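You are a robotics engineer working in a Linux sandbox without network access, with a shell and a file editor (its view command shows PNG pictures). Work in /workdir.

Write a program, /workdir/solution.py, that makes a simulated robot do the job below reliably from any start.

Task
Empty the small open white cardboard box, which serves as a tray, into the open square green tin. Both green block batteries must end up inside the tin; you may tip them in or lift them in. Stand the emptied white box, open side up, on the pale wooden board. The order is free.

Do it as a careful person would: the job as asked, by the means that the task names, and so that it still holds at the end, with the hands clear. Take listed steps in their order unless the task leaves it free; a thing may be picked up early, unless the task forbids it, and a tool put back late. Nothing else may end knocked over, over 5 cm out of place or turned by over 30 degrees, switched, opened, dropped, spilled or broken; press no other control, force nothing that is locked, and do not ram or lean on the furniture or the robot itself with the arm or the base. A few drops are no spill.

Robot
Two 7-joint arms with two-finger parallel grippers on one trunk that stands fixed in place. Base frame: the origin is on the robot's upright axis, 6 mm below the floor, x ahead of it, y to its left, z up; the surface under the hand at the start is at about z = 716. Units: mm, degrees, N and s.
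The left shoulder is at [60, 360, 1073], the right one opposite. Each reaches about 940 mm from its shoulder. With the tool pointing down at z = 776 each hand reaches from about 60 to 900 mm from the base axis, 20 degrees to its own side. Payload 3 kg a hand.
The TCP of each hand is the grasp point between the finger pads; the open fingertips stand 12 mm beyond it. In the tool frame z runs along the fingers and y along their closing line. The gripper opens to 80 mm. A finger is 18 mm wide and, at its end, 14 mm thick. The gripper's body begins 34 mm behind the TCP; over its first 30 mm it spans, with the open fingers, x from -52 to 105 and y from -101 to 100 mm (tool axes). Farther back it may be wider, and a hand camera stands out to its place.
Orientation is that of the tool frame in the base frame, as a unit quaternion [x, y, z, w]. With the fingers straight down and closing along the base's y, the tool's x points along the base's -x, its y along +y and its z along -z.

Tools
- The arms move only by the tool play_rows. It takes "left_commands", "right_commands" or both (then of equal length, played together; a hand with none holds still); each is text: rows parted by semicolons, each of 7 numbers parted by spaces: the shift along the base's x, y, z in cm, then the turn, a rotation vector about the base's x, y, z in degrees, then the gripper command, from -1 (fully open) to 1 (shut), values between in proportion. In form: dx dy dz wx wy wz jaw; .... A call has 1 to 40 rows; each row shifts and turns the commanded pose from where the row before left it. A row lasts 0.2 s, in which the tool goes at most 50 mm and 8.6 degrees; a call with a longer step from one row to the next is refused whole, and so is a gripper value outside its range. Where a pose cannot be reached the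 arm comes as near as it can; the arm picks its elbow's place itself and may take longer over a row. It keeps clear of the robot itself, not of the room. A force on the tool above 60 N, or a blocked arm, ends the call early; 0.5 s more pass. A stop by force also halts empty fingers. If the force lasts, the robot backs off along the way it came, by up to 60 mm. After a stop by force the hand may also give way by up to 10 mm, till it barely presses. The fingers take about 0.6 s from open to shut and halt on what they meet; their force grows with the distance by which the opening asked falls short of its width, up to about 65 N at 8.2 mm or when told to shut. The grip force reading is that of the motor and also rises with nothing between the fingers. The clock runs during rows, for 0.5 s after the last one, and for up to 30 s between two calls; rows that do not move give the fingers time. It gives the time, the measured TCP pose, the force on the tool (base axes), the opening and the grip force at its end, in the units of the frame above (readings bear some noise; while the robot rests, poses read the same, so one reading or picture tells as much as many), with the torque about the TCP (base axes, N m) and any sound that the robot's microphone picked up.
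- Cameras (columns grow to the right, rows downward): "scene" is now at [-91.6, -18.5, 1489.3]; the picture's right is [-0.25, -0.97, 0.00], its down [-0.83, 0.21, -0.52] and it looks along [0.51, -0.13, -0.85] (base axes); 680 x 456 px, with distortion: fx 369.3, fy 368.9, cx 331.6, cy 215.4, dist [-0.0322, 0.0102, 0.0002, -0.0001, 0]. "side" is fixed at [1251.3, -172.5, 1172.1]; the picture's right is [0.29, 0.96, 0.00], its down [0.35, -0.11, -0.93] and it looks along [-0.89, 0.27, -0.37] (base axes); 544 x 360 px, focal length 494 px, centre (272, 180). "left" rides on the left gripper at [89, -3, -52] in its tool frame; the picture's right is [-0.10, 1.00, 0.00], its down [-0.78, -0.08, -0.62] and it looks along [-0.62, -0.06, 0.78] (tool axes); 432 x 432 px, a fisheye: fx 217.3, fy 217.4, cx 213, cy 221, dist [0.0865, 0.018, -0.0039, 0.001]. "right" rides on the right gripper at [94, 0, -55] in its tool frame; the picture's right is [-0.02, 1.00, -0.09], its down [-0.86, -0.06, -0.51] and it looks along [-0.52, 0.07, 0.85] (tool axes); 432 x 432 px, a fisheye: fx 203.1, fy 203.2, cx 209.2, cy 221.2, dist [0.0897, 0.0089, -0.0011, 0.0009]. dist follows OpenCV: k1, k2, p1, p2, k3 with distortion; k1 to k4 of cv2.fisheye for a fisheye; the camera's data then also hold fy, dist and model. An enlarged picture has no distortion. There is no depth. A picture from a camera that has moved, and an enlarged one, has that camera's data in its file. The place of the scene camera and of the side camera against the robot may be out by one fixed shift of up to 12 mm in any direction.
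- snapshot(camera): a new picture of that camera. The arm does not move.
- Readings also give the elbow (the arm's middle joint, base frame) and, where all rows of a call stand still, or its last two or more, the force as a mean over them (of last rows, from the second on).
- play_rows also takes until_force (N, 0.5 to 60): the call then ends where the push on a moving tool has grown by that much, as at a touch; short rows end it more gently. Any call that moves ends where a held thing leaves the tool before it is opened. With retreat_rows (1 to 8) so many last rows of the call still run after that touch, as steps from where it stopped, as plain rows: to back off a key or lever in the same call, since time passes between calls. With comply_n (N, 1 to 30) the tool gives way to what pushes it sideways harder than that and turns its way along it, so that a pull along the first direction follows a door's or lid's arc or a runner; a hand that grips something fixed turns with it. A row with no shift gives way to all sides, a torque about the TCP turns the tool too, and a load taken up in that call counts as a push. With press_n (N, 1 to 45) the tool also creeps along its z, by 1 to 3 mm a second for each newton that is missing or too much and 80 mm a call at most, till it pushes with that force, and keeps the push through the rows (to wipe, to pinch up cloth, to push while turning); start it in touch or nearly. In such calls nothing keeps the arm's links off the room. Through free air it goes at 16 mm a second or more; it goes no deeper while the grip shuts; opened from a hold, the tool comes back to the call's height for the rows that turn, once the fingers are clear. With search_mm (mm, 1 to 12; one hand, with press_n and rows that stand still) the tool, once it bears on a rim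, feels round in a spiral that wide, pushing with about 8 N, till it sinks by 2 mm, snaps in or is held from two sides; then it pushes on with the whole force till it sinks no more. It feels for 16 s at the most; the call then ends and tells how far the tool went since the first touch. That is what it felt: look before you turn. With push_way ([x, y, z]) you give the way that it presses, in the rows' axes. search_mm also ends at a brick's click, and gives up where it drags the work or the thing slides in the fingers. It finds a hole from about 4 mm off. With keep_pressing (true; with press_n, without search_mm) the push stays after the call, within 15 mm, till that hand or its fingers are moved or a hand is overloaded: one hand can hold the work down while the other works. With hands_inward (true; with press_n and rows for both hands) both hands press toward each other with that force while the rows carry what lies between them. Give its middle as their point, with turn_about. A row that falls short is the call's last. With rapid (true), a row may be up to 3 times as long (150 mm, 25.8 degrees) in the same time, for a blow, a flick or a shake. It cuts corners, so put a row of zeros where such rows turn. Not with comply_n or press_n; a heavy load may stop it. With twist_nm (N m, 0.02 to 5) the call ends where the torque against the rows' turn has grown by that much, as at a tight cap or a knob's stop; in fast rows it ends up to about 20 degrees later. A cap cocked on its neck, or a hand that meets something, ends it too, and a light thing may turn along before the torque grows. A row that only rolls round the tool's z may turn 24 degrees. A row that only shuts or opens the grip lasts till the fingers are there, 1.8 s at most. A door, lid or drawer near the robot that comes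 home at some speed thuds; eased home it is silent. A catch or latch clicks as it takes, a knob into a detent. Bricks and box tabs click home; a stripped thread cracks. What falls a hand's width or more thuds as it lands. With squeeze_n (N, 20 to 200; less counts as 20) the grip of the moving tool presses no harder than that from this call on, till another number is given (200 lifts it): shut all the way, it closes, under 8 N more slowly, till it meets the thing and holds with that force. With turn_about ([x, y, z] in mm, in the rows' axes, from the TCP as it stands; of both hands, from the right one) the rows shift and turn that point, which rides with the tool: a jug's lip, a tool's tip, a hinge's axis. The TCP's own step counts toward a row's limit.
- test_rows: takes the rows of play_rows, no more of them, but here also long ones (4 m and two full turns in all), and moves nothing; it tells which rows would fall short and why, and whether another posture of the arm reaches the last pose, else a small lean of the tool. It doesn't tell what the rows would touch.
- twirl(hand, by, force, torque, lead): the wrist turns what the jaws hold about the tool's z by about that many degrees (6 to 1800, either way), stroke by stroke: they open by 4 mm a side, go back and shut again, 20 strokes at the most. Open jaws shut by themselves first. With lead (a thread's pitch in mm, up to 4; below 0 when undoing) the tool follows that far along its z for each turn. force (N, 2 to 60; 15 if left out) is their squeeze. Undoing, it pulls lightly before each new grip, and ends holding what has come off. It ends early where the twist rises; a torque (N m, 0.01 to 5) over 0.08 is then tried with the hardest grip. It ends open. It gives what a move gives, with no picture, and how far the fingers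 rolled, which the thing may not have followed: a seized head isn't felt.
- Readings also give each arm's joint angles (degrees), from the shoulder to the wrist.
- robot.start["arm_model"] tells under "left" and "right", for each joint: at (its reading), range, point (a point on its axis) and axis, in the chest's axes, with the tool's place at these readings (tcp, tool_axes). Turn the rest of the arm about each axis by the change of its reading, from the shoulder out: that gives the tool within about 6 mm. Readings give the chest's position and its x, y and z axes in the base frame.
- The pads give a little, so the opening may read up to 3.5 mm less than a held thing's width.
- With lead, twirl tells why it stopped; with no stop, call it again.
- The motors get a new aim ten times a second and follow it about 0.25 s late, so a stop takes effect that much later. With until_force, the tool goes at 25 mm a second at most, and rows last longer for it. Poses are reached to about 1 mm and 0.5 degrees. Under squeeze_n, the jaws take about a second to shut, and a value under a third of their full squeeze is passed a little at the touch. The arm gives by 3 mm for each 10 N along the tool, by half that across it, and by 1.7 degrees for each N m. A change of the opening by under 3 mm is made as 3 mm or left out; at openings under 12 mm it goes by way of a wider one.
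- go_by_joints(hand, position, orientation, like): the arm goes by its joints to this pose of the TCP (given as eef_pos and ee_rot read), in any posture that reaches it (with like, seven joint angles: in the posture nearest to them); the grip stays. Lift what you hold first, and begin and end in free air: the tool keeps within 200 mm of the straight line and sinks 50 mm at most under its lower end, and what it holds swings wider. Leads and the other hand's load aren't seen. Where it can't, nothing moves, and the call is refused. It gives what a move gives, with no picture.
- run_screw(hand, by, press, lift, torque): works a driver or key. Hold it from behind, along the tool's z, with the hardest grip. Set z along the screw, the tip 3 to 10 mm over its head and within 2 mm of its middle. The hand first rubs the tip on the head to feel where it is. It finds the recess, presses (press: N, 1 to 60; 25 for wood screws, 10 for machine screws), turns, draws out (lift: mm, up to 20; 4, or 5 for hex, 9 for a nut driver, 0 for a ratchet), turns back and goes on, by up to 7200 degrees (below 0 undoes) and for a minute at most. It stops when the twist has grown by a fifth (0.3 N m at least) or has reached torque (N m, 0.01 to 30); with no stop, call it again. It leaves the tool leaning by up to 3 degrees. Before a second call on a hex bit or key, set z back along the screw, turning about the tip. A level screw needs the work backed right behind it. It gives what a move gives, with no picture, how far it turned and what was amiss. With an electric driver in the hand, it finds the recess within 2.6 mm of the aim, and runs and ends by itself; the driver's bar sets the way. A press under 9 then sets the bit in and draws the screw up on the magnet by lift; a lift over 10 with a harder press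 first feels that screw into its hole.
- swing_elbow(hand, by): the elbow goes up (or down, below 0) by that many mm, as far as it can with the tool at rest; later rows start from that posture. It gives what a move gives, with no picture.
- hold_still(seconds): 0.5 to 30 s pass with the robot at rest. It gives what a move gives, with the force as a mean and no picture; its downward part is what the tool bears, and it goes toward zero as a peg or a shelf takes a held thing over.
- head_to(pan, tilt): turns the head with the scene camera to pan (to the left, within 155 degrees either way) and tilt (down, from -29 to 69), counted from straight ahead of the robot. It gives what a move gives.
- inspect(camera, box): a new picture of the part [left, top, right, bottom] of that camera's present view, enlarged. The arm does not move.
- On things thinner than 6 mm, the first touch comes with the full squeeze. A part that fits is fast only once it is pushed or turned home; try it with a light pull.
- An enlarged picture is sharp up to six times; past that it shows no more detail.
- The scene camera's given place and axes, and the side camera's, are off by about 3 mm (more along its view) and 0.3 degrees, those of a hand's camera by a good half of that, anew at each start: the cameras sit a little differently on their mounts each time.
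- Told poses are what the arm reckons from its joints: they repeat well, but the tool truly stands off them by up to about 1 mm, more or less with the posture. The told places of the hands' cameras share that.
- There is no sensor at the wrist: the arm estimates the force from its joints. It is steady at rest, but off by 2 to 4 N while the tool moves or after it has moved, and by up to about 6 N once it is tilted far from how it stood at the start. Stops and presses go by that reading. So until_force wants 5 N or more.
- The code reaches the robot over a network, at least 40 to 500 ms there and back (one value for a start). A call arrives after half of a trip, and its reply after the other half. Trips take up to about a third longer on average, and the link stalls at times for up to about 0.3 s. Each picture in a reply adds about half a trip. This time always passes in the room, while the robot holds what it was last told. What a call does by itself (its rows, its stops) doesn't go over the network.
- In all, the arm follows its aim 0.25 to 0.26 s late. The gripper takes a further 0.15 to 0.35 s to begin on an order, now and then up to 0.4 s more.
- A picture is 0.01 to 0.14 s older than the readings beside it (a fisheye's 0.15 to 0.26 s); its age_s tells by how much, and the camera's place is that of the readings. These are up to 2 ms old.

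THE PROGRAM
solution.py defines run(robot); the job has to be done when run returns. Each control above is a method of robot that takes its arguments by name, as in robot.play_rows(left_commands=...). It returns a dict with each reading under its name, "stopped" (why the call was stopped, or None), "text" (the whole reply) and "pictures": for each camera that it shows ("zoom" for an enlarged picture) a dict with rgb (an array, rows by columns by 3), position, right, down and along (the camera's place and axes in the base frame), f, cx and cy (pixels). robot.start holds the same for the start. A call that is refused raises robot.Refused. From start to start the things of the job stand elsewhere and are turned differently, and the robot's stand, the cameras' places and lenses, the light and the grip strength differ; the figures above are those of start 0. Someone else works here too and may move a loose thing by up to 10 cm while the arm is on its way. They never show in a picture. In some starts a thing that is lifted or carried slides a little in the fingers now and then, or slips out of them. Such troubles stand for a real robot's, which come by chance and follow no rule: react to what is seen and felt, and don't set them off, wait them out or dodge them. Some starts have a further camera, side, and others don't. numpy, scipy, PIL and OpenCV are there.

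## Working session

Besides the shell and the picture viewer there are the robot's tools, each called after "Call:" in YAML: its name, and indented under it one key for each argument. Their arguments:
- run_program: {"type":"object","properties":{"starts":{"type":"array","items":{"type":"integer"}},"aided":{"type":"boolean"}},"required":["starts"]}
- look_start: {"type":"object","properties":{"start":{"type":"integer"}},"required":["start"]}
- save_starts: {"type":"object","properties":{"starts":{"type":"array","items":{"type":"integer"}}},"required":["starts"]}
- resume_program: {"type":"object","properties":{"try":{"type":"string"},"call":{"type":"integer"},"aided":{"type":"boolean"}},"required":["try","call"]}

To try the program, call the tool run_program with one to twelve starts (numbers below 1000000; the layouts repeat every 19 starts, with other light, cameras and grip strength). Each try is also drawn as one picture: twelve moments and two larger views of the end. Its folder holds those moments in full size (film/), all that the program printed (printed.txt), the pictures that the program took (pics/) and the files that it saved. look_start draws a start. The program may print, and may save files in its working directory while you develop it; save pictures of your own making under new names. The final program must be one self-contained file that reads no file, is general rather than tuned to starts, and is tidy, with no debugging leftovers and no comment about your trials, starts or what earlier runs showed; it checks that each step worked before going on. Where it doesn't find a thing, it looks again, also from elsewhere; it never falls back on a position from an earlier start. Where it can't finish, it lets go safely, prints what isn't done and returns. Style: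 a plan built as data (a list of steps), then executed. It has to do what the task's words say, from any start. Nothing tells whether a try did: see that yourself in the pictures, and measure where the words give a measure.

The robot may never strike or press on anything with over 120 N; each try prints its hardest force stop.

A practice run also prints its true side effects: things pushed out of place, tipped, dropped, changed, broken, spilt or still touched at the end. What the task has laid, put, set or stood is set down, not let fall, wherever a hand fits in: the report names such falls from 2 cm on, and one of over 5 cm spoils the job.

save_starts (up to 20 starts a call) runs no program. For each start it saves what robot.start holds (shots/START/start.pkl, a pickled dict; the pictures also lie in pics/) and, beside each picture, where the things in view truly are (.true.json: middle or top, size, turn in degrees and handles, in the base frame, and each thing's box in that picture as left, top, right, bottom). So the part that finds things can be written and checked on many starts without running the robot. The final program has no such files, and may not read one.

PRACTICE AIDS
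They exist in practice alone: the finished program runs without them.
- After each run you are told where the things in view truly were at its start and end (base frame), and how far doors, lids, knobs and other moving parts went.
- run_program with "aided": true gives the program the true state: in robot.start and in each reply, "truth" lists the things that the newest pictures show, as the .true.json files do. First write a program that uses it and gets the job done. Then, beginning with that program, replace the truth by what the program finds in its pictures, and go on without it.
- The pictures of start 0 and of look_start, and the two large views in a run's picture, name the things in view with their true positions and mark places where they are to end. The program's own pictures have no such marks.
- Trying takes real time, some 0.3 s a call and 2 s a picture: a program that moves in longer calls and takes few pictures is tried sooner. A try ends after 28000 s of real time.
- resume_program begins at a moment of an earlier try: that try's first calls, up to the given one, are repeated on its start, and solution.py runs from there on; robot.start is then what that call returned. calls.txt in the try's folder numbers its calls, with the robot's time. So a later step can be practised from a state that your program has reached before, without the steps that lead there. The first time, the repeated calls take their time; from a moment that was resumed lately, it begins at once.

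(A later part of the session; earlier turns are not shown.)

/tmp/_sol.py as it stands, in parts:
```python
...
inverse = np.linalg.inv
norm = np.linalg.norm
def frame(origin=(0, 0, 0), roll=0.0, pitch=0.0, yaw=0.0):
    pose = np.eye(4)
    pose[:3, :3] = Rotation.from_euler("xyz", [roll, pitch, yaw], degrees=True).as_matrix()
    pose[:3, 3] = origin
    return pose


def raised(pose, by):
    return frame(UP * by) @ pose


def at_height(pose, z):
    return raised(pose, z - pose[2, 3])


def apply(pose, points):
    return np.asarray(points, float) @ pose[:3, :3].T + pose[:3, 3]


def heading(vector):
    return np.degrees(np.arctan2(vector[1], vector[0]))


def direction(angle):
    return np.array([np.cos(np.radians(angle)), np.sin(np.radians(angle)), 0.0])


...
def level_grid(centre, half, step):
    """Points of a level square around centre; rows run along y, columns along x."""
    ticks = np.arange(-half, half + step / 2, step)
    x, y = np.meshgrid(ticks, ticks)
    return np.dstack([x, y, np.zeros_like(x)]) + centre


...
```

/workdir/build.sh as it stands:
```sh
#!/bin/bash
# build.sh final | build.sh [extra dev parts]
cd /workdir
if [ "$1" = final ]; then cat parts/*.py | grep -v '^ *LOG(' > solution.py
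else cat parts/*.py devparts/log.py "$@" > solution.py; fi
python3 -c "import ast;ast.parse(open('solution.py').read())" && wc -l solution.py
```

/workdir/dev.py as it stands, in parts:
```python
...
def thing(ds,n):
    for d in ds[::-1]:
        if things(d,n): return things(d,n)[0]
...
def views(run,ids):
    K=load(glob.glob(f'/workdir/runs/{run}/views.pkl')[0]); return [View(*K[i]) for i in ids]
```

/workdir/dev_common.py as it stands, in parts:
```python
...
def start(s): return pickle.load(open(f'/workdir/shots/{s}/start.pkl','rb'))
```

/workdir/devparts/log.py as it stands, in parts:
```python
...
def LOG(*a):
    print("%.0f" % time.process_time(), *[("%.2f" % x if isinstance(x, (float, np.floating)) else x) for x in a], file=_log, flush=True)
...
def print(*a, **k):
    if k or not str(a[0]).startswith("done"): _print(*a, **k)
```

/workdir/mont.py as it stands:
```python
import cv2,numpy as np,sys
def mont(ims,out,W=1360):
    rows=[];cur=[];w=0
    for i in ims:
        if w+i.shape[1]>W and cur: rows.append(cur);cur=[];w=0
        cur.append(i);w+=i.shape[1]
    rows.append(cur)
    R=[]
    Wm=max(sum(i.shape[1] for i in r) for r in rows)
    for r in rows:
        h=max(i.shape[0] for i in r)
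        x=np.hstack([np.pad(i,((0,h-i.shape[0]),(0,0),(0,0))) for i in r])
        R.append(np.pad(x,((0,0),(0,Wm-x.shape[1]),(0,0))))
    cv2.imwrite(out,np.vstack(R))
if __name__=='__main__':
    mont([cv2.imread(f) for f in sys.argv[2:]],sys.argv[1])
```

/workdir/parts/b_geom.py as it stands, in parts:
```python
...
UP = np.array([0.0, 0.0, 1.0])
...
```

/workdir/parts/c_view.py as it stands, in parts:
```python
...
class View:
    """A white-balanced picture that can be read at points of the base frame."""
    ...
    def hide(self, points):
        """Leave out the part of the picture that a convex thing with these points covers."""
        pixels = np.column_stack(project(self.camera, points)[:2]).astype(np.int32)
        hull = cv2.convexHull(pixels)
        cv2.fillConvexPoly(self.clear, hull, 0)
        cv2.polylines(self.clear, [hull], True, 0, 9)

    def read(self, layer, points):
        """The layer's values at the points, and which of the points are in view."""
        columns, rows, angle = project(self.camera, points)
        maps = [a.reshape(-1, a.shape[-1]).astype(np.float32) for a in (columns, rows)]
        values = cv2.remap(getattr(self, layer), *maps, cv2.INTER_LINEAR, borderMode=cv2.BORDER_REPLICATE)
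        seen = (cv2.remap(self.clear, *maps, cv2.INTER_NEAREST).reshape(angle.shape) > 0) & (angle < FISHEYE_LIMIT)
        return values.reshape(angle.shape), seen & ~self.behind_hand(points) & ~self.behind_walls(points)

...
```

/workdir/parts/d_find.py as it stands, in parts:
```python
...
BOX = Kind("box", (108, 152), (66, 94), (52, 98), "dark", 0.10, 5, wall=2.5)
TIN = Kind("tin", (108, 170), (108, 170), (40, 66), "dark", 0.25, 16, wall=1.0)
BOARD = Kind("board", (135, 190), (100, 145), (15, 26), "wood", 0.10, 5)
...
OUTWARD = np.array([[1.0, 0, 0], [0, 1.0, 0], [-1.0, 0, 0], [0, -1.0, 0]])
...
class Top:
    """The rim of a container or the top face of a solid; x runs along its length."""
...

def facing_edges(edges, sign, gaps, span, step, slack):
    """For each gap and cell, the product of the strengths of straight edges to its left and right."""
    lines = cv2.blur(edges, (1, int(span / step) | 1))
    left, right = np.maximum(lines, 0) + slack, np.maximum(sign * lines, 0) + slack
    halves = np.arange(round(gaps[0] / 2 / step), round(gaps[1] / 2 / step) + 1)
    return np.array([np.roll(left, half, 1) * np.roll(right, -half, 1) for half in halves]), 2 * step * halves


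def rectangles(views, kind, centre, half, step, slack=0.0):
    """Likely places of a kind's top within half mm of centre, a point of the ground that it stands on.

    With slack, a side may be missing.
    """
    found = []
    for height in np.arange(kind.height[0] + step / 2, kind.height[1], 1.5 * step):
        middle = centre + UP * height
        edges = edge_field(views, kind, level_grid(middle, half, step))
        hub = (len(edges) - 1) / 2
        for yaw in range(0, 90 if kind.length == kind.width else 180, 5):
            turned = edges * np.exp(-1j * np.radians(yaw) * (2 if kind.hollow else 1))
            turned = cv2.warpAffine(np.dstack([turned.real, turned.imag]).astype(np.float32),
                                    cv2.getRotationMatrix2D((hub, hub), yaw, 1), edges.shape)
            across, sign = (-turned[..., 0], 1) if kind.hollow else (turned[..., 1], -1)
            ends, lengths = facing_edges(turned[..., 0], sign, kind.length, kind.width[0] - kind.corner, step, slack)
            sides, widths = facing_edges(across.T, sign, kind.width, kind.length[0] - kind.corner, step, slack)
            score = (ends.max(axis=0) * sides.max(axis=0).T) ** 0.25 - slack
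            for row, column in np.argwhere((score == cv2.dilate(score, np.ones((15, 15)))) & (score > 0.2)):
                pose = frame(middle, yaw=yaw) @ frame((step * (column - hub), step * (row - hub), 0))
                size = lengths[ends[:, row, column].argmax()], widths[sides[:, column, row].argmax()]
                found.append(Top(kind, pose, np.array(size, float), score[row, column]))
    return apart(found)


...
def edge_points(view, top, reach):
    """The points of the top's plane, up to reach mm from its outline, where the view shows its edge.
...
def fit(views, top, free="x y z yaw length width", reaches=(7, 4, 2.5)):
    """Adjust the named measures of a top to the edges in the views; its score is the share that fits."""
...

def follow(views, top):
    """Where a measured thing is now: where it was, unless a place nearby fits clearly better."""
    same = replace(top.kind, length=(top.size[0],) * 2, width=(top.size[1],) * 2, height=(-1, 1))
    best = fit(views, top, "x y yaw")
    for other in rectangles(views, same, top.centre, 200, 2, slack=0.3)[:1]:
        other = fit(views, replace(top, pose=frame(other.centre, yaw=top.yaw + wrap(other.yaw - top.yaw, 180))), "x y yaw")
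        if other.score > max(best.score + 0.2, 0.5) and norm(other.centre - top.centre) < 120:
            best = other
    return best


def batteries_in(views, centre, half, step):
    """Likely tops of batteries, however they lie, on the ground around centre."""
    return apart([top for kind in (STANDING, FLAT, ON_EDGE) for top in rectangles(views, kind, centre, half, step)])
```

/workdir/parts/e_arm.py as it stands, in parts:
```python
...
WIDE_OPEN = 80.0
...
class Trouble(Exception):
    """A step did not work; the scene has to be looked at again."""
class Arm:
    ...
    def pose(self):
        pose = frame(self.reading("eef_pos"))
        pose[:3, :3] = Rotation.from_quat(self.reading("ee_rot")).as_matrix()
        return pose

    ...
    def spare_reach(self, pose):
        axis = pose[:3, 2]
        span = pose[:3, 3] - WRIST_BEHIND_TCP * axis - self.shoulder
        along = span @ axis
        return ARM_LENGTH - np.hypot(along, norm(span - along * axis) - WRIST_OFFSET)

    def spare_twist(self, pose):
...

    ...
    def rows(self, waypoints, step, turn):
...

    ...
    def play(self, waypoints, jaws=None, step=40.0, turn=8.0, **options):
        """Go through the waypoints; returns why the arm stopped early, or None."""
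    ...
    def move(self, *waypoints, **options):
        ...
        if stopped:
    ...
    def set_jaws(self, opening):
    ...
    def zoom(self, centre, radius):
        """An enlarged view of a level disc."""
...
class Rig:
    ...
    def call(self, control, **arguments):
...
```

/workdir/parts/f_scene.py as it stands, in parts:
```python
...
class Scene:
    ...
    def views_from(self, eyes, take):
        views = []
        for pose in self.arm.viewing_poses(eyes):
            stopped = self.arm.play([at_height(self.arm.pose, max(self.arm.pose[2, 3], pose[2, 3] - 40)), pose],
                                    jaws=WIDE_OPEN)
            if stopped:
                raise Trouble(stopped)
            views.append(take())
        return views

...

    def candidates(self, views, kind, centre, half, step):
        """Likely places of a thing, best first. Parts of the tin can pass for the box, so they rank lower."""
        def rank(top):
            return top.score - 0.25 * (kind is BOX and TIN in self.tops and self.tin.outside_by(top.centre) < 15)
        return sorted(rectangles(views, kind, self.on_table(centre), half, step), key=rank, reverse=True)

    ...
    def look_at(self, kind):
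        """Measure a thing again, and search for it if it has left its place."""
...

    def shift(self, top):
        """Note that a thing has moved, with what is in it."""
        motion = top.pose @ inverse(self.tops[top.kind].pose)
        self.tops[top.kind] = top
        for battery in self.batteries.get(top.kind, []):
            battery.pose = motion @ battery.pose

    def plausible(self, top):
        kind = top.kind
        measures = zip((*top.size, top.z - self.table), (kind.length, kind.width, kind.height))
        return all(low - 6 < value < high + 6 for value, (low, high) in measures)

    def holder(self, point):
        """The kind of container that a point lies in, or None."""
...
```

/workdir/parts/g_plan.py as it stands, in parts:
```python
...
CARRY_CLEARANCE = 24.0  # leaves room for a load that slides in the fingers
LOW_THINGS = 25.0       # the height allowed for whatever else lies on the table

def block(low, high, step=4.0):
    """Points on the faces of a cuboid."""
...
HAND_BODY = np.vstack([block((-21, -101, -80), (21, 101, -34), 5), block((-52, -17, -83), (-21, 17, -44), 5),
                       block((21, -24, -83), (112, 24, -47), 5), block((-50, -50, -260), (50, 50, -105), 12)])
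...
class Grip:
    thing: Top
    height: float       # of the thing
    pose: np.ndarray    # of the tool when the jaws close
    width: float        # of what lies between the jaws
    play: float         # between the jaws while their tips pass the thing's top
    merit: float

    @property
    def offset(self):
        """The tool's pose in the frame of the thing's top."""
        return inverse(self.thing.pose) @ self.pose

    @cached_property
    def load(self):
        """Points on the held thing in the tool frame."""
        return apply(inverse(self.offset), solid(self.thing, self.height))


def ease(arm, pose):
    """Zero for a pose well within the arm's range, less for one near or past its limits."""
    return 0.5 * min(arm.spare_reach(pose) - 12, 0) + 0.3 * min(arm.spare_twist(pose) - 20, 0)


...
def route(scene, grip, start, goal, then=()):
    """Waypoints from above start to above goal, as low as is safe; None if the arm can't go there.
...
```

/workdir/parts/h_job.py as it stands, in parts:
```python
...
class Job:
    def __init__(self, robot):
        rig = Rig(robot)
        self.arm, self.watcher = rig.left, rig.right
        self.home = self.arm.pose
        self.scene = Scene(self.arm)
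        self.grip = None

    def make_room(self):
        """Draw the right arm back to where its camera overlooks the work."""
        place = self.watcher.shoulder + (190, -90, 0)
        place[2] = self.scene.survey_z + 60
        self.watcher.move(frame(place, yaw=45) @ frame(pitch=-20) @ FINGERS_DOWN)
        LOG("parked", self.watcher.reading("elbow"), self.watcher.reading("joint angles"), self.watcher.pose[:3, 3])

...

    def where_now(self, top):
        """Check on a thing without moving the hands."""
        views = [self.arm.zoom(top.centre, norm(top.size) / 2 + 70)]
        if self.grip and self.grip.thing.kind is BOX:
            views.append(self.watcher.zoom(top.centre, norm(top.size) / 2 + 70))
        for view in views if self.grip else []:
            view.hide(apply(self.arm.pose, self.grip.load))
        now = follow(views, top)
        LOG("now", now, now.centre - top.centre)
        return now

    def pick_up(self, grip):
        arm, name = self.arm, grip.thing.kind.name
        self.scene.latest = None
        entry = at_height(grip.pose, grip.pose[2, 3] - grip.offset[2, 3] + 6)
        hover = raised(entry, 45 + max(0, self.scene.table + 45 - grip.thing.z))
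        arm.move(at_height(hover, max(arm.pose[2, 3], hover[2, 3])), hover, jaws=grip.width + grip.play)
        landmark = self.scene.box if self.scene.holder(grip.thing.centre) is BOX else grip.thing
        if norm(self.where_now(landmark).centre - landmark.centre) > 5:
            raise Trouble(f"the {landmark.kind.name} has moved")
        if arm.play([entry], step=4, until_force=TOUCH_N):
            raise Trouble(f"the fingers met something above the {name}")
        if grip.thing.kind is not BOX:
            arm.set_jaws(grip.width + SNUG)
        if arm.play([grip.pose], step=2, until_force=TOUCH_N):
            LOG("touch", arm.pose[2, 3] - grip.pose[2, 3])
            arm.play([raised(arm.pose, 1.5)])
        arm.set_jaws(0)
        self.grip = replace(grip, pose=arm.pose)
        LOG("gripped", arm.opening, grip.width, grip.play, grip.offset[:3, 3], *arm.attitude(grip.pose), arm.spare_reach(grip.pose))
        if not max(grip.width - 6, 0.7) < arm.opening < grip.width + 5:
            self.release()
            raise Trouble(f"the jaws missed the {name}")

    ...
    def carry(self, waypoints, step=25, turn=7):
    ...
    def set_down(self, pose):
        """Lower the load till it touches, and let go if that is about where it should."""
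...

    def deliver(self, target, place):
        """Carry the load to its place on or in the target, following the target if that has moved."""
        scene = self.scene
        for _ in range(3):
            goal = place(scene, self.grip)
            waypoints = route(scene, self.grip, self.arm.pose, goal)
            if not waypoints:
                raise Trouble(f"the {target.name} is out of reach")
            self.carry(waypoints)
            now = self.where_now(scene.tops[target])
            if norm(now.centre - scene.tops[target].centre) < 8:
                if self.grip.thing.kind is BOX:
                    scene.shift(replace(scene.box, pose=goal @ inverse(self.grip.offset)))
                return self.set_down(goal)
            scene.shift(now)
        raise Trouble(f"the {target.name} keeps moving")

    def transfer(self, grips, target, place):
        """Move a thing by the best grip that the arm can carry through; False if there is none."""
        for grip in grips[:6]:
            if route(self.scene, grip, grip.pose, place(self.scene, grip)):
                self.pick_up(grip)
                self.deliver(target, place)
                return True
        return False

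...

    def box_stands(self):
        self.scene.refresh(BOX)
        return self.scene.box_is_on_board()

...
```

```bash
cd /workdir && for s in 7 21 38; do echo "== $s"; grep -v 'batteries$' runs/012_start$s/log.txt | cut -c1-170; done
```

```text
== 7
0 parked [-239.9, -361.0, 1202.1] [-6.2, -80.1, -23.7, 162.1, -6.4, 85.8, -58.1] [ 249.2 -450.2 1142.7]
[0][1][2][3][4][5][6]2 measure board 0.80 <board [ 459 -186  720] y52 t0 [150 112] 0.92> 0.42
[7][8][9]3 measure tin 0.70 <tin [582 -43 752] y44 t0 [123 124] 0.92> 0.20
[10][11][12]5 measure box 0.64 <box [740 134 759] y48 t0 [123  76] 0.95> 0.54
6 batteries 0.90<S [758 153 744] y48 t0 [26 17] 0.94> 0.89<S [722 114 745] y48 t0 [26 17] 0.92> 0.34<E [736 129 744] y47 t0 [49 17] 0.58>
[13]6 now <box [739 130 759] y46 t0 [123  76] 0.64> [-0.4 -3.8  0. ]
6 gripped 15.50 16.82 14 [ 0.   0.  -2.5] 48.23 [0. 0. 0.] 88.57
[14]7 now <tin [582 -46 752] y44 t0 [123 124] 0.82> [-0.3 -3.5  0. ]
7 set 0.70  the force on the tool changed
[15][16][17]7 measure tin 0.71 <tin [582 -44 754] y44 t0 [122 122] 0.92> 0.69
8 batteries 0.84<S [566 -58 746] y49 t0 [25 17] 0.86> 0.41<E [556 -68 743] y46 t0 [54 18] 0.54>
[18][19][20]9 measure box 0.62 <box [739 134 763] y48 t0 [121  75] 0.93> 0.54
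9 batteries 0.90<S [756 153 747] y49 t0 [25 17] 0.94> 0.31<E [765 163 746] y49 t0 [51 17] 0.59>
[21]10 now <box [738 131 763] y48 t0 [121  75] 0.88> [-1.1 -3.   0. ]
10 gripped 15.50 16.83 14 [ 0.   0.  -0.3] 48.55 [-7.5  6.6  0. ] 54.47
[22]10 now <tin [582 -48 754] y44 t0 [122 122] 0.83> [-0.4 -4.3  0. ]
10 set 3.72  the force on the tool changed
[23][24][25]11 measure tin 0.71 <tin [583 -45 755] y44 t0 [122 122] 0.91> 0.17
11 batteries 0.85<S [597 -29 747] y49 t0 [26 17] 0.87> 0.81<S [567 -59 748] y48 t0 [25 17] 0.85> 0.40<E [577 -50 729] y45 t0 [52 17] 0.52> 0.36<E [586 -41 728] y45 t0 [54
[26][27][28]12 measure box 0.57 <box [738 134 762] y48 t0 [122  75] 0.90> 0.36
12 onboard 412.31 -14.19
[29]13 now <box [738 130 762] y48 t0 [122  75] 0.93> [-0.2 -3.5  0. ]
13 gripped 2.80 2.50 18 [  0.  -36.4 -12. ] 48.07 [-14.9  13.4   0. ] 18.45
[30][31]13 now <board [ 458 -186  720] y53 t0 [150 112] 0.54> [-0.6 -0.2  0. ]
13 set 4.21  the force on the tool changed
[32][33][34]14 measure box 0.58 <box [ 461 -184  779] y52 t0 [121  76] 0.88> 0.60
14 onboard -11.45 2.91
== 21
0 parked [-242.0, -368.8, 1198.0] [-4.8, -80.8, -24.8, 162.7, -7.7, 85.4, -56.7] [ 250.2 -449.7 1137.7]
[0][1][2][3][4][5][6]2 measure board 0.90 <board [ 536 -201  723] y55 t0 [150 112] 0.88> 0.34
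[7][8][9]3 measure tin 0.64 <tin [553  -6 754] y59 t0 [120 119] 0.87> 1.05
[10][11][12]5 measure box 0.71 <box [789 149 763] y50 t0 [120  76] 0.83> 1.38
5 batteries 0.86<S [805 168 749] y51 t0 [25 17] 0.84> 0.84<S [772 128 749] y50 t0 [25 17] 0.90> 0.32<F [787 110 720] y138 t0 [49 28] 0.45> 0.32<E [787 149 731] y50 t0 [53
[13]6 now <box [789 150 763] y50 t0 [120  76] 0.71> [-0.3  1.4  0. ]
6 gripped 16.40 16.71 14 [ 0.   0.  -3.2] 50.42 [0. 0. 0.] 47.50
6 TROUBLE stopped in row 4 (left hand): the held thing left the tool
[14][15][16]7 measure tin 0.63 <tin [555  -7 758] y59 t0 [117 115] 0.73> 0.60
[17][18][19]8 measure box 0.74 <box [789 149 759] y50 t0 [125  76] 0.94> 1.11
9 batteries 0.89<S [806 170 745] y50 t0 [26 17] 0.92> 0.89<S [771 128 744] y50 t0 [26 17] 0.90>
[20]10 now <box [790 154 759] y50 t0 [125  76] 0.80> [1.6 5.1 0. ]
10 TROUBLE the box has moved
[21][22][23]10 measure tin 0.66 <tin [553  -7 756] y59 t0 [118 119] 0.82> 0.63
[24][25][26]11 measure box 0.69 <box [790 149 762] y50 t0 [121  76] 0.80> 1.61
12 batteries 0.84<S [772 128 747] y49 t0 [26 17] 0.84> 0.82<S [806 168 746] y51 t0 [25 17] 0.79> 0.31<E [783 141 734] y52 t0 [52 19] 0.44>
[27]13 now <box [790 154 762] y51 t0 [121  76] 0.47> [0.2 5.2 0. ]
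13 TROUBLE the box has moved
[28][29][30]13 measure tin 0.69 <tin [554  -6 755] y59 t0 [119 119] 0.83> 1.20
[31][32][33]14 measure box 0.76 <box [789 149 765] y50 t0 [122  75] 0.96> 0.52
15 batteries 0.88<S [772 129 750] y51 t0 [26 17] 0.91> 0.88<S [806 169 750] y51 t0 [25 17] 0.92> 0.32<E [792 148 729] y48 t0 [53 18] 0.44>
[34]15 now <box [790 152 765] y50 t0 [122  75] 0.96> [0.8 2.5 0. ]
15 gripped 15.70 16.67 14 [ 0.  -0.  -2.6] 50.74 [0. 0. 0.] 26.74
[35]16 now <tin [555  -3 755] y59 t0 [119 119] 0.86> [1.8 2.7 0. ]
16 set 2.00  the force on the tool changed
[36][37][38]16 measure tin 0.67 <tin [554  -9 756] y59 t0 [119 119] 0.78> 0.73
17 batteries 0.77<S [543 -24 748] y49 t0 [26 17] 0.80>
[39][40][41]17 measure box 0.72 <box [789 149 764] y50 t0 [122  75] 0.95> 0.42
18 batteries 0.87<S [772 128 748] y51 t0 [26 17] 0.91>
[42]18 now <box [791 152 764] y50 t0 [122  75] 0.59> [1.9 2.9 0. ]
18 gripped 15.80 16.71 14 [-0.   0.  -1.9] 51.14 [0. 0. 0.] 47.86
[43]19 now <tin [556  -5 756] y59 t0 [119 119] 0.71> [2.  3.4 0. ]
19 set 4.56  the force on the tool changed
[44][45][46]19 measure tin 0.67 <tin [556  -8 755] y59 t0 [119 120] 0.78> 0.87
20 batteries 0.84<S [565   9 748] y51 t0 [26 17] 0.88> 0.79<S [544 -24 747] y50 t0 [26 17] 0.81>
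[47][48][49]21 measure box 0.62 <box [791 145 764] y50 t0 [123  76] 0.91> 0.04
21 onboard 418.93 -19.32
[50]22 now <box [791 147 764] y49 t0 [123  76] 0.95> [0.6 1.5 0. ]
22 gripped 2.80 2.50 18 [  0.  -36.6 -12. ] -130.31 [ 15.3 -12.9   0. ] 22.77
[51][52]22 now <board [ 536 -202  723] y55 t0 [150 112] 0.68> [-0.3 -0.4  0. ]
22 set -0.52  the force on the tool changed
[53][54][55]23 measure box 0.62 <box [ 539 -200  783] y55 t0 [122  75] 0.90> 1.35
23 onboard -11.40 -0.07
== 38
0 parked [-236.1, -435.9, 1189.1] [7.5, -82.2, -26.2, 155.2, -12.1, 90.7, -46.5] [ 251.  -449.6 1182.9]
[0][1][2][3][4][5][6]2 measure board 0.79 <board [ 522 -182  731] y52 t0 [151 113] 0.70> 0.45
[7][8][9]3 measure tin 0.70 <tin [596  45 762] y60 t0 [128 128] 0.92> 0.34
[10][11][12]5 measure box 0.64 <box [758 165 774] y52 t0 [122  76] 0.95> 0.14
6 batteries 0.91<S [774 186 759] y52 t0 [25 17] 0.94> 0.89<S [742 144 759] y52 t0 [26 17] 0.93> 0.34<F [759 130 734] y139 t0 [49 28] 0.48>
[13]6 now <box [756 161 774] y52 t0 [122  76] 0.73> [-1.8 -4.1  0. ]
6 gripped 15.50 16.70 14 [ 0.   0.  -2.2] 51.77 [0. 0. 0.] 82.17
[14]7 now <tin [595  40 762] y59 t0 [128 128] 0.72> [-1.6 -5.   0. ]
7 set 0.00  the force on the tool changed
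[15][16][17]7 measure tin 0.70 <tin [595  45 762] y60 t0 [129 129] 0.91> 0.58
8 batteries 0.84<S [585  25 760] y51 t0 [26 16] 0.85>
[18][19][20]9 measure box 0.55 <box [757 166 772] y52 t0 [124  76] 0.83> 1.19
9 batteries 0.89<S [774 187 756] y52 t0 [26 17] 0.90>
[21]10 now <box [758 163 772] y53 t0 [124  76] 0.81> [ 0.9 -2.8  0. ]
10 gripped 15.70 17.03 14 [ 0.   0.  -1.3] 52.10 [0. 0. 0.] 63.06
[22]10 now <tin [594  40 762] y60 t0 [129 129] 0.82> [-0.4 -4.2  0. ]
10 set -1.67  the force on the tool changed
[23][24][25]11 measure tin 0.72 <tin [595  45 761] y60 t0 [129 129] 0.90> 0.40
11 batteries 0.87<S [603  64 759] y53 t0 [26 17] 0.88> 0.85<S [585  26 759] y52 t0 [25 17] 0.87> 0.34<F [587  39 736] y68 t0 [53 25] 0.46>
[26][27][28]12 measure box 0.55 <box [756 166 774] y52 t0 [122  76] 0.88> 0.79
12 onboard 403.60 -14.17
[29]13 now <box [756 164 774] y51 t0 [122  76] 0.27> [ 0.2 -1.9  0. ]
13 gripped 0.00 2.50 18 [ -0.  -36.5 -12. ] 52.27 [-15.8  12.2   0. ] 13.44
13 TROUBLE the jaws missed the box
[30][31][32]14 measure box 0.57 <box [743 243 774] y50 t0 [123  76] 0.93> 0.46
14 onboard 457.64 -14.28
14 onboard 457.64 -14.28
[33]15 now <box [746 239 774] y50 t0 [123  76] 0.90> [ 2.2 -3.9  0. ]
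15 gripped 2.90 2.50 18 [  0.  -36.6 -12. ] 50.49 [-15.4  12.7   0. ] 36.38
[34][35]15 now <board [ 520 -185  731] y52 t0 [151 113] 0.69> [-2.4 -3.7  0. ]
15 set 4.32  the force on the tool changed
[36][37][38]16 measure box 0.59 <box [ 523 -181  792] y52 t0 [122  76] 0.87> 0.48
16 onboard -13.24 3.77
```

```bash
cd /workdir && for s in 24 28; do echo "== $s"; grep -E 'TROUBLE|gripped|measure box|pour|stray| set ' runs/012_start$s/log.txt | cut -c1-130; done; sed -n 20,26p runs/012_start28/calls.txt | cut -c1-200
```

```text
== 24
[10][11][12]5 measure box 0.72 <box [818 193 884] y51 t0 [139  86] 0.95> 0.70
7 gripped 19.00 19.28 14 [ 0.  0. -7.] -129.38 [11.6 -9.5  0. ] 63.56
7 TROUBLE stopped in row 13 (left hand): the held thing left the tool
[17][18][19]9 measure box 0.64 <box [818 194 880] y51 t0 [141  88] 0.91> 0.81
10 gripped 19.00 19.50 14 [ 0.  0. -7.] -128.91 [11.7 -9.4  0. ] 40.28
10 set -3.61  the force on the tool changed
[25][26][27]13 measure box 0.58 <box [818 194 880] y51 t0 [141  88] 0.88> 0.54
[28][29][30][31]15 strays <S [659  58 856] y45 t0 [30 20] 0.76> <F [911 109 828] y45 t0 [40 30] 0.54> <F [972  52 828] y130 t0 [45
16 gripped 19.00 18.97 14 [ 0.  0. -7.] 51.59 [-11.8   9.3   0. ] 122.80
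16 TROUBLE stopped in row 4 (left hand): the held thing left the tool
[39][40][41]18 measure box 0.62 <box [818 194 882] y51 t0 [140  86] 0.88> 0.44
[42][43][44][45]20 strays <E [672  74 839] y50 t0 [50 20] 0.88> <F [909 109 828] y125 t0 [40 30] 0.52> <F [973  45 828] y105 t0 [4
21 gripped 19.00 18.47 14 [ 0.  0. -7.] 50.83 [-11.6   9.5   0. ] 115.93
21 TROUBLE stopped in row 4 (left hand): the held thing left the tool
[53][54][55]23 measure box 0.57 <box [819 197 881] y51 t0 [136  86] 0.80> 0.22
[56][57][58][59]26 strays <E [674  74 836] y50 t0 [50 20] 0.87> <F [912 109 828] y50 t0 [40 30] 0.52> <F [695 269 828] y35 t0 [40 
27 gripped 19.00 18.24 14 [-0.  0. -7.] 48.59 [-11.3   9.9   0. ] 112.90
27 set -1.70  the force on the tool changed
[68][69][70]29 measure box 0.60 <box [819 193 878] y51 t0 [140  89] 0.83> 1.46
31 gripped 3.20 2.50 18 [ -0.  -43.2 -12. ] -128.90 [ 15.6 -12.6   0. ] 18.01
31 set -3.46  the force on the tool changed
[74][75][76]32 measure box 0.55 <box [ 519 -198  900] y67 t0 [142  88] 0.87> 0.55
== 28
[10][11][12]5 measure box 0.77 <box [830  62 878] y40 t0 [139  86] 0.95> 0.41
6 gripped 18.60 18.53 14 [ 0.  0. -7.] -139.02 [  9.8 -11.3   0. ] 16.45
7 set -0.90  the force on the tool changed
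[18][19][20]9 measure box 0.68 <box [829  62 877] y40 t0 [139  85] 0.90> 0.70
10 TROUBLE the left hand fell short of its pose
[24][25][26]12 measure box 0.75 <box [829  61 877] y40 t0 [139  86] 0.91> 0.60
13 TROUBLE the left hand fell short of its pose
[30][31][32]15 measure box 0.68 <box [829  62 877] y40 t0 [139  86] 0.92> 0.38
15 TROUBLE the left hand fell short of its pose
[36][37][38]17 measure box 0.68 <box [829  61 877] y40 t0 [139  85] 0.93> 0.46
18 TROUBLE the left hand fell short of its pose
[42][43][44]20 measure box 0.68 <box [829  61 877] y40 t0 [139  86] 0.91> 0.15
21 TROUBLE the left hand fell short of its pose
[48][49][50]23 measure box 0.68 <box [829  61 877] y40 t0 [139  86] 0.89> 0.28
24 TROUBLE the left hand fell short of its pose
[54][55][56]26 measure box 0.68 <box [829  62 877] y40 t0 [139  86] 0.90> 0.84
27 gripped 18.00 19.35 14 [ 0.  -0.   1.9] -139.71 [ 16.2 -19.1   0. ] 5.02
27 TROUBLE stopped in row 4 (left hand): the held thing left the tool
[61][62][63]29 measure box 0.72 <box [829  61 876] y40 t0 [139  86] 0.90> 0.55
30 gripped 18.00 19.25 11 [ 0.  -0.   3.3] -137.87 [ 20.1 -22.2   0. ] 7.76
30 set -2.08  the force on the tool changed
[69][70][71]32 measure box 0.63 <box [828  63 878] y40 t0 [139  86] 0.91> 0.51
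34 gripped 3.20 2.50 18 [ -0.   41.5 -12. ] -140.20 [ 12.8 -15.4   0. ] 51.83
34 set 3.48  the force on the tool changed
[75][76][77]35 measure box 0.59 <box [ 468 -283  897] y21 t0 [134  86] 0.81> 0.90
20 38.4 s play_rows
21 38.8 s inspect
22 43.7 s play_rows
23 44.1 s inspect
24 46.0 s play_rows
25 46.3 s inspect
26 48.4 s play_rows
```

```bash
cd /workdir && python3 - <<'EOF'
import glob,cv2
from mont import mont
F=sorted(glob.glob('shots/*/pics/*side.png'))
print(len(F))
ims=[cv2.resize(cv2.imread(f),(450,298),interpolation=cv2.INTER_AREA) for f in F[:4]]
import pickle
for r,i in(('012_start38',29),('012_start21',27),('012_start21',52)):
    K=pickle.load(open(f'runs/{r}/views.pkl','rb')); ims.append(cv2.resize(K[i][0]['rgb'][...,::-1],(298,298)))
mont(ims,'/tmp/m.png')
EOF
```

```text
19
```

View /tmp/m.png

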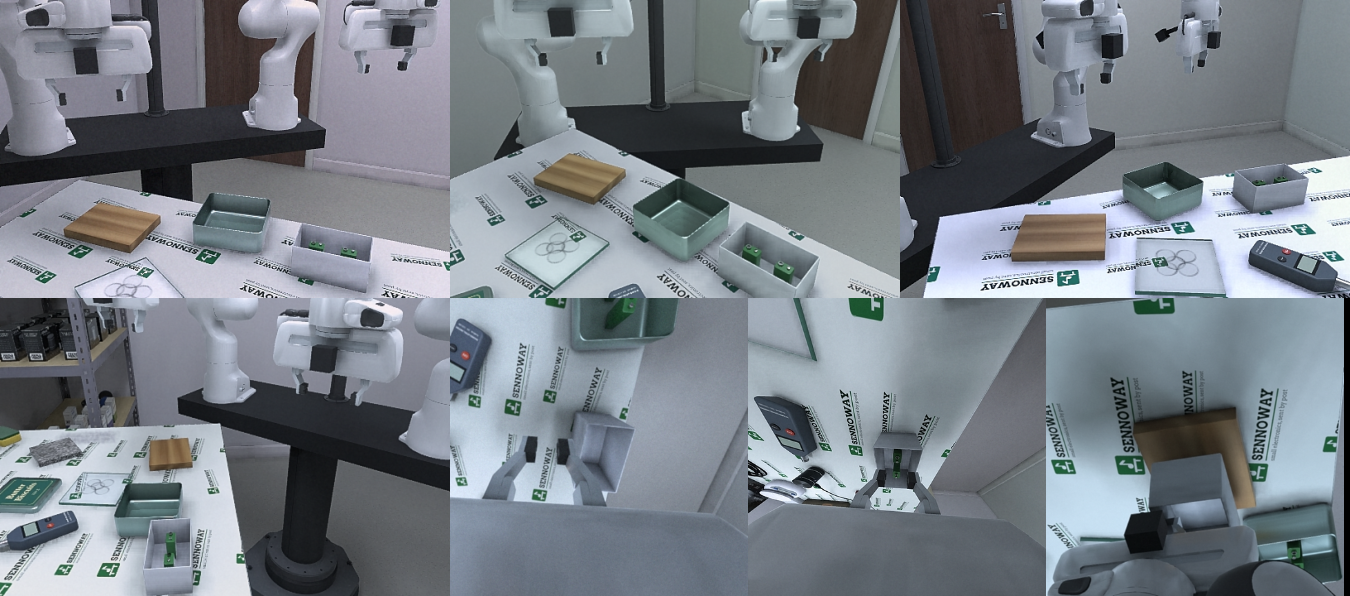

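```bash
cd /workdir && cat > t0.py <<'EOF'
from dev import *
V=views('012_start38',[29])
top=Top(BOX,frame((756,166,774),yaw=52),np.array([122.,76]))
same = replace(top.kind, length=(top.size[0],) * 2, width=(top.size[1],) * 2, height=(-1, 1))
R=rectangles(V, same, top.centre, 200, 2, slack=0.3); print(R[:4])
for o in R[:3]: print(fit(V,replace(top,pose=o.pose),"x y yaw"))
print(fit(V,replace(top,pose=frame((743,243,774),yaw=50)),"x y yaw"))
v,s=V[0].read('dark',level_grid(top.centre,200,1))
a=cv2.cvtColor(np.clip(np.exp(-v)-25,0,255).astype(np.uint8),cv2.COLOR_GRAY2BGR); a[~s,2]=200
cv2.imwrite('/tmp/m.png',a)
EOF
python3 t0.py
```

```text
[<box [741 194 774] y140 t0 [120  76] 0.24>, <box [733  92 774] y135 t0 [120  76] 0.20>]
<box [740 195 774] y140 t0 [122  76] 0.42>
<box [737  92 774] y136 t0 [122  76] 0.44>
<box [745 237 774] y50 t0 [122  76] 0.71>
```

View /tmp/m.png

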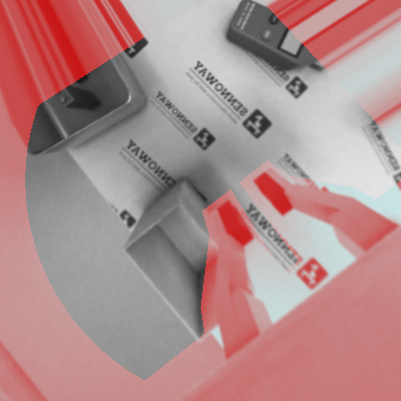

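```bash
cd /workdir && cat > t4.py <<'EOF'
from dev import *
import re
KK={'box':BOX,'tin':TIN,'board':BOARD}
rng=np.random.default_rng(0)
def sides(V,top,reach):
    P,S,I=map(np.array,zip(*(edge_points(v,top,reach) for v in V)))
    miss=(apply(inverse(top.pose),P)*OUTWARD[:,None]).sum(-1)+I-np.tile(top.size/2,2)[:,None]
    ok=np.nan_to_num(S)*(abs(miss)<2); n=np.isfinite(S).sum((0,2)); s=ok.sum((0,2))
    return s.sum()/max(n.sum(),1), np.min((s+1.5)/(n+2))
R={}
for f in sorted(glob.glob('runs/01[1-9]*/log.txt')):
    K=load(f.replace('log.txt','views.pkl'))
    for l in open(f):
        m=re.match(r'((?:\[\d+\])+)\d+ now <(\w+) \[(.*?)\] y(\S+) t\d+ \[(.*?)\]',l)
        if not m or m[2] not in KK: continue
        V=[View(*K[int(i)]) for i in re.findall(r'\d+',m[1])][-2 if m[2]=='board' else -1:]
        top=Top(KK[m[2]],frame(np.array(m[3].split(),float),yaw=float(m[4])),np.array(m[5].split(),float))
        if m[2]=='board':
            H=V[0].hand; c=top.pose.copy(); c[2,3]=H[2,3]+12
            for v in V: v.hide(apply(c,block((*-top.size*(.41,.34),-top.size[0]*.39),(*top.size*(.41,.34),0))))
        for k in range(9):
            sh=direction(rng.uniform(0,360))*(rng.uniform(20,100) if k else 3)
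            t=replace(top,pose=frame(sh)@top.pose); n=fit(V,t,"x y yaw",(12,7,4,2.5))
            d=norm(n.centre-t.centre)
            R.setdefault((m[2],k>0),[]).append((d,n.score,*sides(V,n,8),*sides(V,n,4)))
np.set_printoptions(precision=2)
for k,v in sorted(R.items()):
    v=np.array(v); w=v[v[:,0]<8]
    print(k,len(v),len(w)); print(np.percentile(w,[100,90,50] if k[1] else [0,10,50],axis=0))
EOF
python3 t4.py
```

```text
('board', False) 7 3
[[2.92 0.54 0.43 0.09 0.56 0.09]
 [2.94 0.55 0.45 0.09 0.56 0.09]
 [3.05 0.6  0.54 0.09 0.58 0.1 ]]
('board', True) 56 35
[[7.63 0.43 0.42 0.1  0.45 0.1 ]
 [6.63 0.3  0.27 0.09 0.31 0.09]
 [3.6  0.01 0.01 0.07 0.01 0.07]]
('box', False) 26 26
[[2.58 0.28 0.22 0.16 0.25 0.21]
 [2.65 0.59 0.54 0.23 0.6  0.32]
 [3.12 0.79 0.76 0.53 0.8  0.69]]
('box', True) 208 112
[[7.92 0.61 0.8  0.75 0.8  0.75]
 [7.22 0.43 0.43 0.33 0.47 0.38]
 [4.37 0.27 0.24 0.18 0.29 0.2 ]]
('tin', False) 14 14
[[2.57 0.66 0.56 0.25 0.66 0.37]
 [2.65 0.71 0.67 0.39 0.7  0.46]
 [2.89 0.79 0.79 0.53 0.8  0.53]]
('tin', True) 112 52
[[7.76 0.6  0.59 0.5  0.6  0.51]
 [7.49 0.4  0.36 0.19 0.38 0.19]
 [5.01 0.12 0.11 0.11 0.13 0.12]]
```

```bash
cd /workdir && python3 - <<'EOF'
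s=open('parts/d_find.py').read()
s=s.replace(s[s.index('def follow('):s.index('def batteries_in')],'')
s=s.replace(", step, slack):",", step):").replace(" + slack, np.maximum(sign * lines, 0) + slack",", np.maximum(sign * lines, 0)").replace(", step, slack=0.0):",", step):").replace(", step, slack)",", step)").replace(" ** 0.25 - slack"," ** 0.25")
s=s.replace('''stands on.

    With slack, a side may be missing.
    """''','''stands on."""''')
open('parts/d_find.py','w').write(s)

s=open('parts/h_job.py').read()
s=s.replace(s[s.index('    def where_now('):s.index('        if arm.play([entry]')],'''    def confirm(self, top, tolerance):
        """Make sure that a thing is still in its place. A place that held good after a doubt is trusted."""
        arms = [self.arm, self.watcher] if top.kind is BOARD else [self.arm]
        views = [arm.zoom(top.centre, norm(top.size) / 2 + 25) for arm in arms]
        for view in views if self.grip else []:
            view.hide(apply(self.arm.pose, self.grip.load))
        for view in views[1:]:
            view.hide(apply(self.arm.pose, HAND_BODY))
        now = fit(views, top, "x y yaw")
        LOG("now", now, now.centre - top.centre)
        if now.score < 0.45 or norm(now.centre - top.centre) > tolerance:
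            if all(norm(place - top.centre) > 10 for place in self.doubted):
                self.doubted.append(top.centre)
                raise Trouble(f"the {top.kind.name} seems to have moved")

    def pick_up(self, grip):
        arm, scene, name = self.arm, self.scene, grip.thing.kind.name
        scene.latest = None
        entry = at_height(grip.pose, grip.pose[2, 3] - grip.offset[2, 3] + 6)
        arm.move(grip.hover, jaws=grip.width + grip.play)
        self.confirm(scene.box if scene.holder(grip.thing.centre) is BOX else grip.thing, 6)
''')
s=s.replace(s[s.index('    def deliver('):s.index('    def transfer(')],'''    def deliver(self, target, place):
        """Carry the load to its place on or in the target, and set it down."""
        scene, grip = self.scene, self.grip
        goal = place(scene, grip)
        waypoints = route(scene, grip, self.arm.pose, goal)
        if not waypoints:
            raise Trouble(f"the {target.name} is out of reach")
        self.carry(waypoints)
        self.confirm(scene.tops[target], 10)
        self.set_down(goal)
        if grip.thing.kind is BOX:
            scene.tops[BOX] = replace(scene.box, pose=goal @ inverse(grip.offset))

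''')
s=s.replace("        self.grip = None\n\n    def make_room","        self.grip = None\n        self.doubted = []\n\n    def make_room")
s=s.replace("(190, -90, 0)","(230, -110, 0)")
s=s.replace('''    def box_stands(self):
''','''    def box_stands(self):
        self.scene.look_at(BOARD)
''')
open('parts/h_job.py','w').write(s)

s=open('parts/g_plan.py').read()
s=s.replace('''    @cached_property
    def load(self):''','''    @property
    def hover(self):
        """The pose from which the tool comes straight down, with the fingers above both containers."""
        return at_height(self.pose, self.thing.z - self.height + HOVER_HEIGHT)

    @cached_property
    def load(self):''')
s=s.replace("LOW_THINGS = ","HOVER_HEIGHT = 110.0\nLOW_THINGS = ",1)
s=s.replace('''    """Zero for a pose well within the arm's range, less for one near or past its limits."""
    return 0.5 * min(arm.spare_reach(pose) - 12, 0) + 0.3 * min(arm.spare_twist(pose) - 20, 0)''','''    """Zero for a pose well within the arm's range with the camera on the far side, as for looking; else less."""
    camera_side = pose[:3, 0] @ direction(heading(pose[:3, 3] - arm.shoulder) + 45 * arm.side)
    return (0.5 * min(arm.spare_reach(pose) - 12, 0) + 0.3 * min(arm.spare_twist(pose) - 20, 0)
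            + 4 * min(camera_side, 0))''')
open('parts/g_plan.py','w').write(s)

s=open('parts/f_scene.py').read()
s=s.replace(s[s.index("            stopped = self.arm.play([at_h"):s.index("            if stopped")],"            stopped = self.arm.play([pose, pose], jaws=WIDE_OPEN)\n")
s=s.replace(s[s.index("    def shift("):s.index("    def plausible")],"")
open('parts/f_scene.py','w').write(s)
EOF
cat > devparts/slips.py <<'EOF'


# ---- development only: the jaws are opened on purpose to exercise the recovery code
_rng = None
_left = {}
def PRELUDE(robot):
    global _rng
    _rng = np.random.default_rng(int(robot.start["pictures"]["left"]["rgb"].sum()))
    _left.update(SLIPS)
_carry = Job.carry
def _slipping(self, waypoints, step=25, turn=7):
    arm, kind = self.arm, self.grip.thing.kind
    in_box = kind is not BOX and self.scene.holder(self.grip.thing.centre) is BOX
    if in_box and _left.get("topple") and (self.scene.batteries[TIN] or _rng.random() < 0.4):
        _left["topple"] -= 1
        p = self.scene.box.centre + UP * 36 + _rng.uniform(-8, 8) * direction(_rng.uniform(0, 360))
        up = raised(arm.pose, 75)
        side = _rng.random() < 0.7
        tilt = frame(p, yaw=self.scene.box.yaw) @ frame(roll=side * _rng.choice([-14, 14]), pitch=(not side) * 33) @ frame(yaw=_rng.uniform(-25, 25) - self.scene.box.yaw) @ frame(-up[:3, 3]) @ up
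        if side: tilt = frame(p) @ frame(yaw=0) @ frame(-p) @ tilt
        arm.play([up, raised(tilt, 25), tilt], step=20); arm.set_jaws(40); arm.play([raised(arm.pose, 50)]); arm.set_jaws(0)
        raise Trouble("TEST topple")
    if _left.get(kind.name) and turn == 7 and len(waypoints) <= 4 and not (kind is BOX and self.scene.batteries[BOX]) and (kind is BOX or _rng.random() < 0.7):
        _left[kind.name] -= 1
        shut = arm.rows(waypoints, step, turn); arm.jaws = self.grip.width + 12; wide = arm.rows(waypoints, step, turn)
        k = int(_rng.integers(1, max(2, len(shut) - 4)))
        arm.rig.call("play_rows", left_commands=";".join((shut[:k] + wide[k:k + 4])[:40])); arm.play([raised(arm.pose, 40)]); arm.set_jaws(0)
        raise Trouble("TEST slip of the " + kind.name)
    _carry(self, waypoints, step, turn)
Job.carry = _slipping
EOF
echo 'SLIPS={"topple":2}' > /tmp/cfg.py; ./build.sh devparts/slips.py /tmp/cfg.py
cat > show.sh <<'EOF'
#!/bin/bash
# show.sh RUNPREFIX [pattern]
for d in /workdir/runs/$1*; do echo "== $(basename $d)"; grep -E "${2:-TROUBLE|gripped|pour|stray|batteries .|measure tin}" $d/log.txt | sed -E 's/^(\[[0-9]+\])*(\[[0-9]+\])[0-9]+ /\2 /; s/^[0-9]+ //; s/ +/ /g; s/\[ /[/g; s/ t0 / /g' | cut -c1-${3:-150}; done
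EOF
chmod +x show.sh
```

```text
1110 solution.py
```

Call:
run_program:
  starts: [1,3,5,9]

```text
start 1: the program ran to its end; ended at 290 s after 213 calls; force stops 0; side effects: none; picture: runs/013_start1/film.png
truly, at the start (base frame, mm): block battery middle [763.0, 159.0, 839.0], turned -135.0 degrees; biscuit tin middle [597.0, 10.0, 839.0], turned 43.0 degrees; block battery middle [721.0, 117.0, 839.0], turned -135.0 degrees; inner box middle [742.0, 138.0, 843.0], turned -135.0 degrees; pine board top top [405.0, -207.0, 830.0], turned -32.0 degrees; glass plate middle [639.0, -222.0, 813.0], turned -130.0 degrees; pine board middle [405.0, -207.0, 820.0], turned -32.0 degrees; sound meter middle [839.0, -69.0, 823.0], turned -68.0 degrees
truly, at the end (base frame, mm): block battery middle [557.0, 15.0, 823.0], turned -107.0 degrees; biscuit tin middle [597.0, 10.0, 839.0], turned 43.0 degrees; block battery middle [582.0, -14.0, 839.0], turned -143.0 degrees; inner box middle [402.0, -208.0, 864.0], turned -122.0 degrees; pine board top top [405.0, -207.0, 830.0], turned -32.0 degrees
truly, parts that move: sound meter power button slides from 0 (shut) to 1 (open) mm: -0 at the start, -0 to -0 on the way, -0 at the end; sound meter hold button slides from 0 (shut) to 1 (open) mm: -0 at the start, -0 to -0 on the way, -0 at the end
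trouble: TEST topple
trouble: the board was not found
trouble: the board was not found
trouble: the board was not found
trouble: the board was not found

start 3: the program ran to its end; ended at 455 s after 314 calls; force stops 0; side effects: none; picture: runs/013_start3/film.png
truly, at the start (base frame, mm): block battery middle [806.0, 243.0, 830.0], turned -131.0 degrees; biscuit tin middle [652.0, 122.0, 830.0], turned 45.0 degrees; block battery middle [767.0, 199.0, 830.0], turned -131.0 degrees; inner box middle [787.0, 221.0, 834.0], turned -131.0 degrees; pine board top top [481.0, -159.0, 822.0], turned -42.0 degrees; pine board middle [481.0, -159.0, 811.0], turned -42.0 degrees; glass plate middle [734.0, -128.0, 805.0], turned -165.0 degrees
truly, at the end (base frame, mm): block battery middle [629.0, 112.0, 831.0], turned -141.0 degrees; biscuit tin middle [652.0, 121.0, 830.0], turned 45.0 degrees; block battery middle [642.0, 61.0, 815.0], turned 35.0 degrees; inner box middle [481.0, -162.0, 855.0], turned -133.0 degrees; pine board top top [481.0, -160.0, 822.0], turned -43.0 degrees; pine board middle [481.0, -160.0, 811.0], turned -43.0 degrees; glass plate middle [734.0, -128.0, 805.0], turned -165.0 degrees; granite tile middle [755.0, -368.0, 809.0], turned -109.0 degrees; speaker carton middle [428.0, -837.0, 1061.0], turned -127.0 degrees
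truly, parts that move: sound meter power button slides from 0 (shut) to 1 (open) mm: -0 at the start, -0 to -0 on the way, -0 at the end; sound meter hold button slides from 0 (shut) to 1 (open) mm: -0 at the start, -0 to -0 on the way, -0 at the end
trouble: TEST topple
trouble: TEST topple
trouble: the board was not found
trouble: the board was not found
trouble: the board was not found
trouble: the board was not found
trouble: the board was not found
trouble: the board was not found
trouble: the board was not found
trouble: the board was not found
not done: stand the empty box on the board; take the hand away

start 5: the program ran to its end; ended at 351 s after 265 calls; force stops 0; side effects: none; picture: runs/013_start5/film.png
truly, at the start (base frame, mm): block battery middle [835.0, 217.0, 842.0], turned -129.0 degrees; biscuit tin middle [551.0, 9.0, 840.0], turned 131.0 degrees; block battery middle [797.0, 170.0, 842.0], turned -129.0 degrees; inner box middle [816.0, 193.0, 845.0], turned -129.0 degrees; pine board top top [515.0, -198.0, 833.0], turned -24.0 degrees; pine board middle [515.0, -198.0, 822.0], turned -24.0 degrees
truly, at the end (base frame, mm): block battery middle [510.0, 0.0, 825.0], turned 30.0 degrees; biscuit tin middle [547.0, 4.0, 840.0], turned 132.0 degrees; block battery middle [551.0, -36.0, 842.0], turned -115.0 degrees; inner box middle [514.0, -196.0, 867.0], turned 66.0 degrees; pine board top top [515.0, -198.0, 833.0], turned -24.0 degrees
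truly, parts that move: sound meter hold button slides from 0 (shut) to 2 (open) mm: -0 at the start, -0 to -0 on the way, -0 at the end; sound meter power button slides from 0 (shut) to 2 (open) mm: -0 at the start, -0 to -0 on the way, -0 at the end
trouble: TEST topple
trouble: the board was not found
trouble: the board was not found
trouble: the box can't be taken
trouble: the board was not found
trouble: the box seems to have moved
trouble: the board was not found

start 9: the program ran to its end; ended at 472 s after 268 calls; force stops 0; side effects: none; picture: runs/013_start9/film.png
truly, at the start (base frame, mm): block battery middle [852.0, 80.0, 839.0], turned -140.0 degrees; biscuit tin middle [542.0, -62.0, 835.0], turned -144.0 degrees; block battery middle [806.0, 42.0, 839.0], turned -140.0 degrees; inner box middle [829.0, 61.0, 843.0], turned -140.0 degrees; pine board top top [467.0, -285.0, 830.0], turned -68.0 degrees; glass plate middle [699.0, -287.0, 813.0], turned -161.0 degrees; pine board middle [467.0, -285.0, 820.0], turned -68.0 degrees; biscuit tin lid middle [874.0, -438.0, 816.0], turned -122.0 degrees; sound meter middle [989.0, -207.0, 823.0], turned -95.0 degrees
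truly, at the end (base frame, mm): block battery middle [527.0, -124.0, 822.0], turned -143.0 degrees; biscuit tin middle [544.0, -68.0, 835.0], turned -144.0 degrees; block battery middle [518.0, -79.0, 839.0], turned -145.0 degrees; inner box middle [467.0, -284.0, 864.0], turned -158.0 degrees; pine board top top [467.0, -285.0, 830.0], turned -68.0 degrees; pine board middle [467.0, -285.0, 820.0], turned -68.0 degrees; glass plate middle [699.0, -287.0, 813.0], turned -161.0 degrees
truly, parts that move: sound meter power button slides from 0 (shut) to 1 (open) mm: -0 at the start, -0 to -0 on the way, -0 at the end; sound meter hold button slides from 0 (shut) to 1 (open) mm: -0 at the start, -0 to -0 on the way, -0 at the end; black speaker card slot slides from 0 (shut) to 0 (open) mm: 0 at the start, 0 to 0 on the way, 0 at the end; music player minus button slides from 0 (shut) to 1 (open) mm: -0 at the start, -0 to -0 on the way, -0 at the end; music player plus button slides from 0 (shut) to 1 (open) mm: -0 at the start, -0 to -0 on the way, -0 at the end; music player play button slides from 0 (shut) to 1 (open) mm: -0 at the start, -0 to -0 on the way, -0 at the end
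trouble: TEST topple
trouble: the board was not found
trouble: the board was not found
trouble: the board was not found
trouble: the board was not found
trouble: the board was not found
trouble: the board was not found
trouble: the board was not found
trouble: the board was not found
not done: stand the empty box on the board; take the hand away
```

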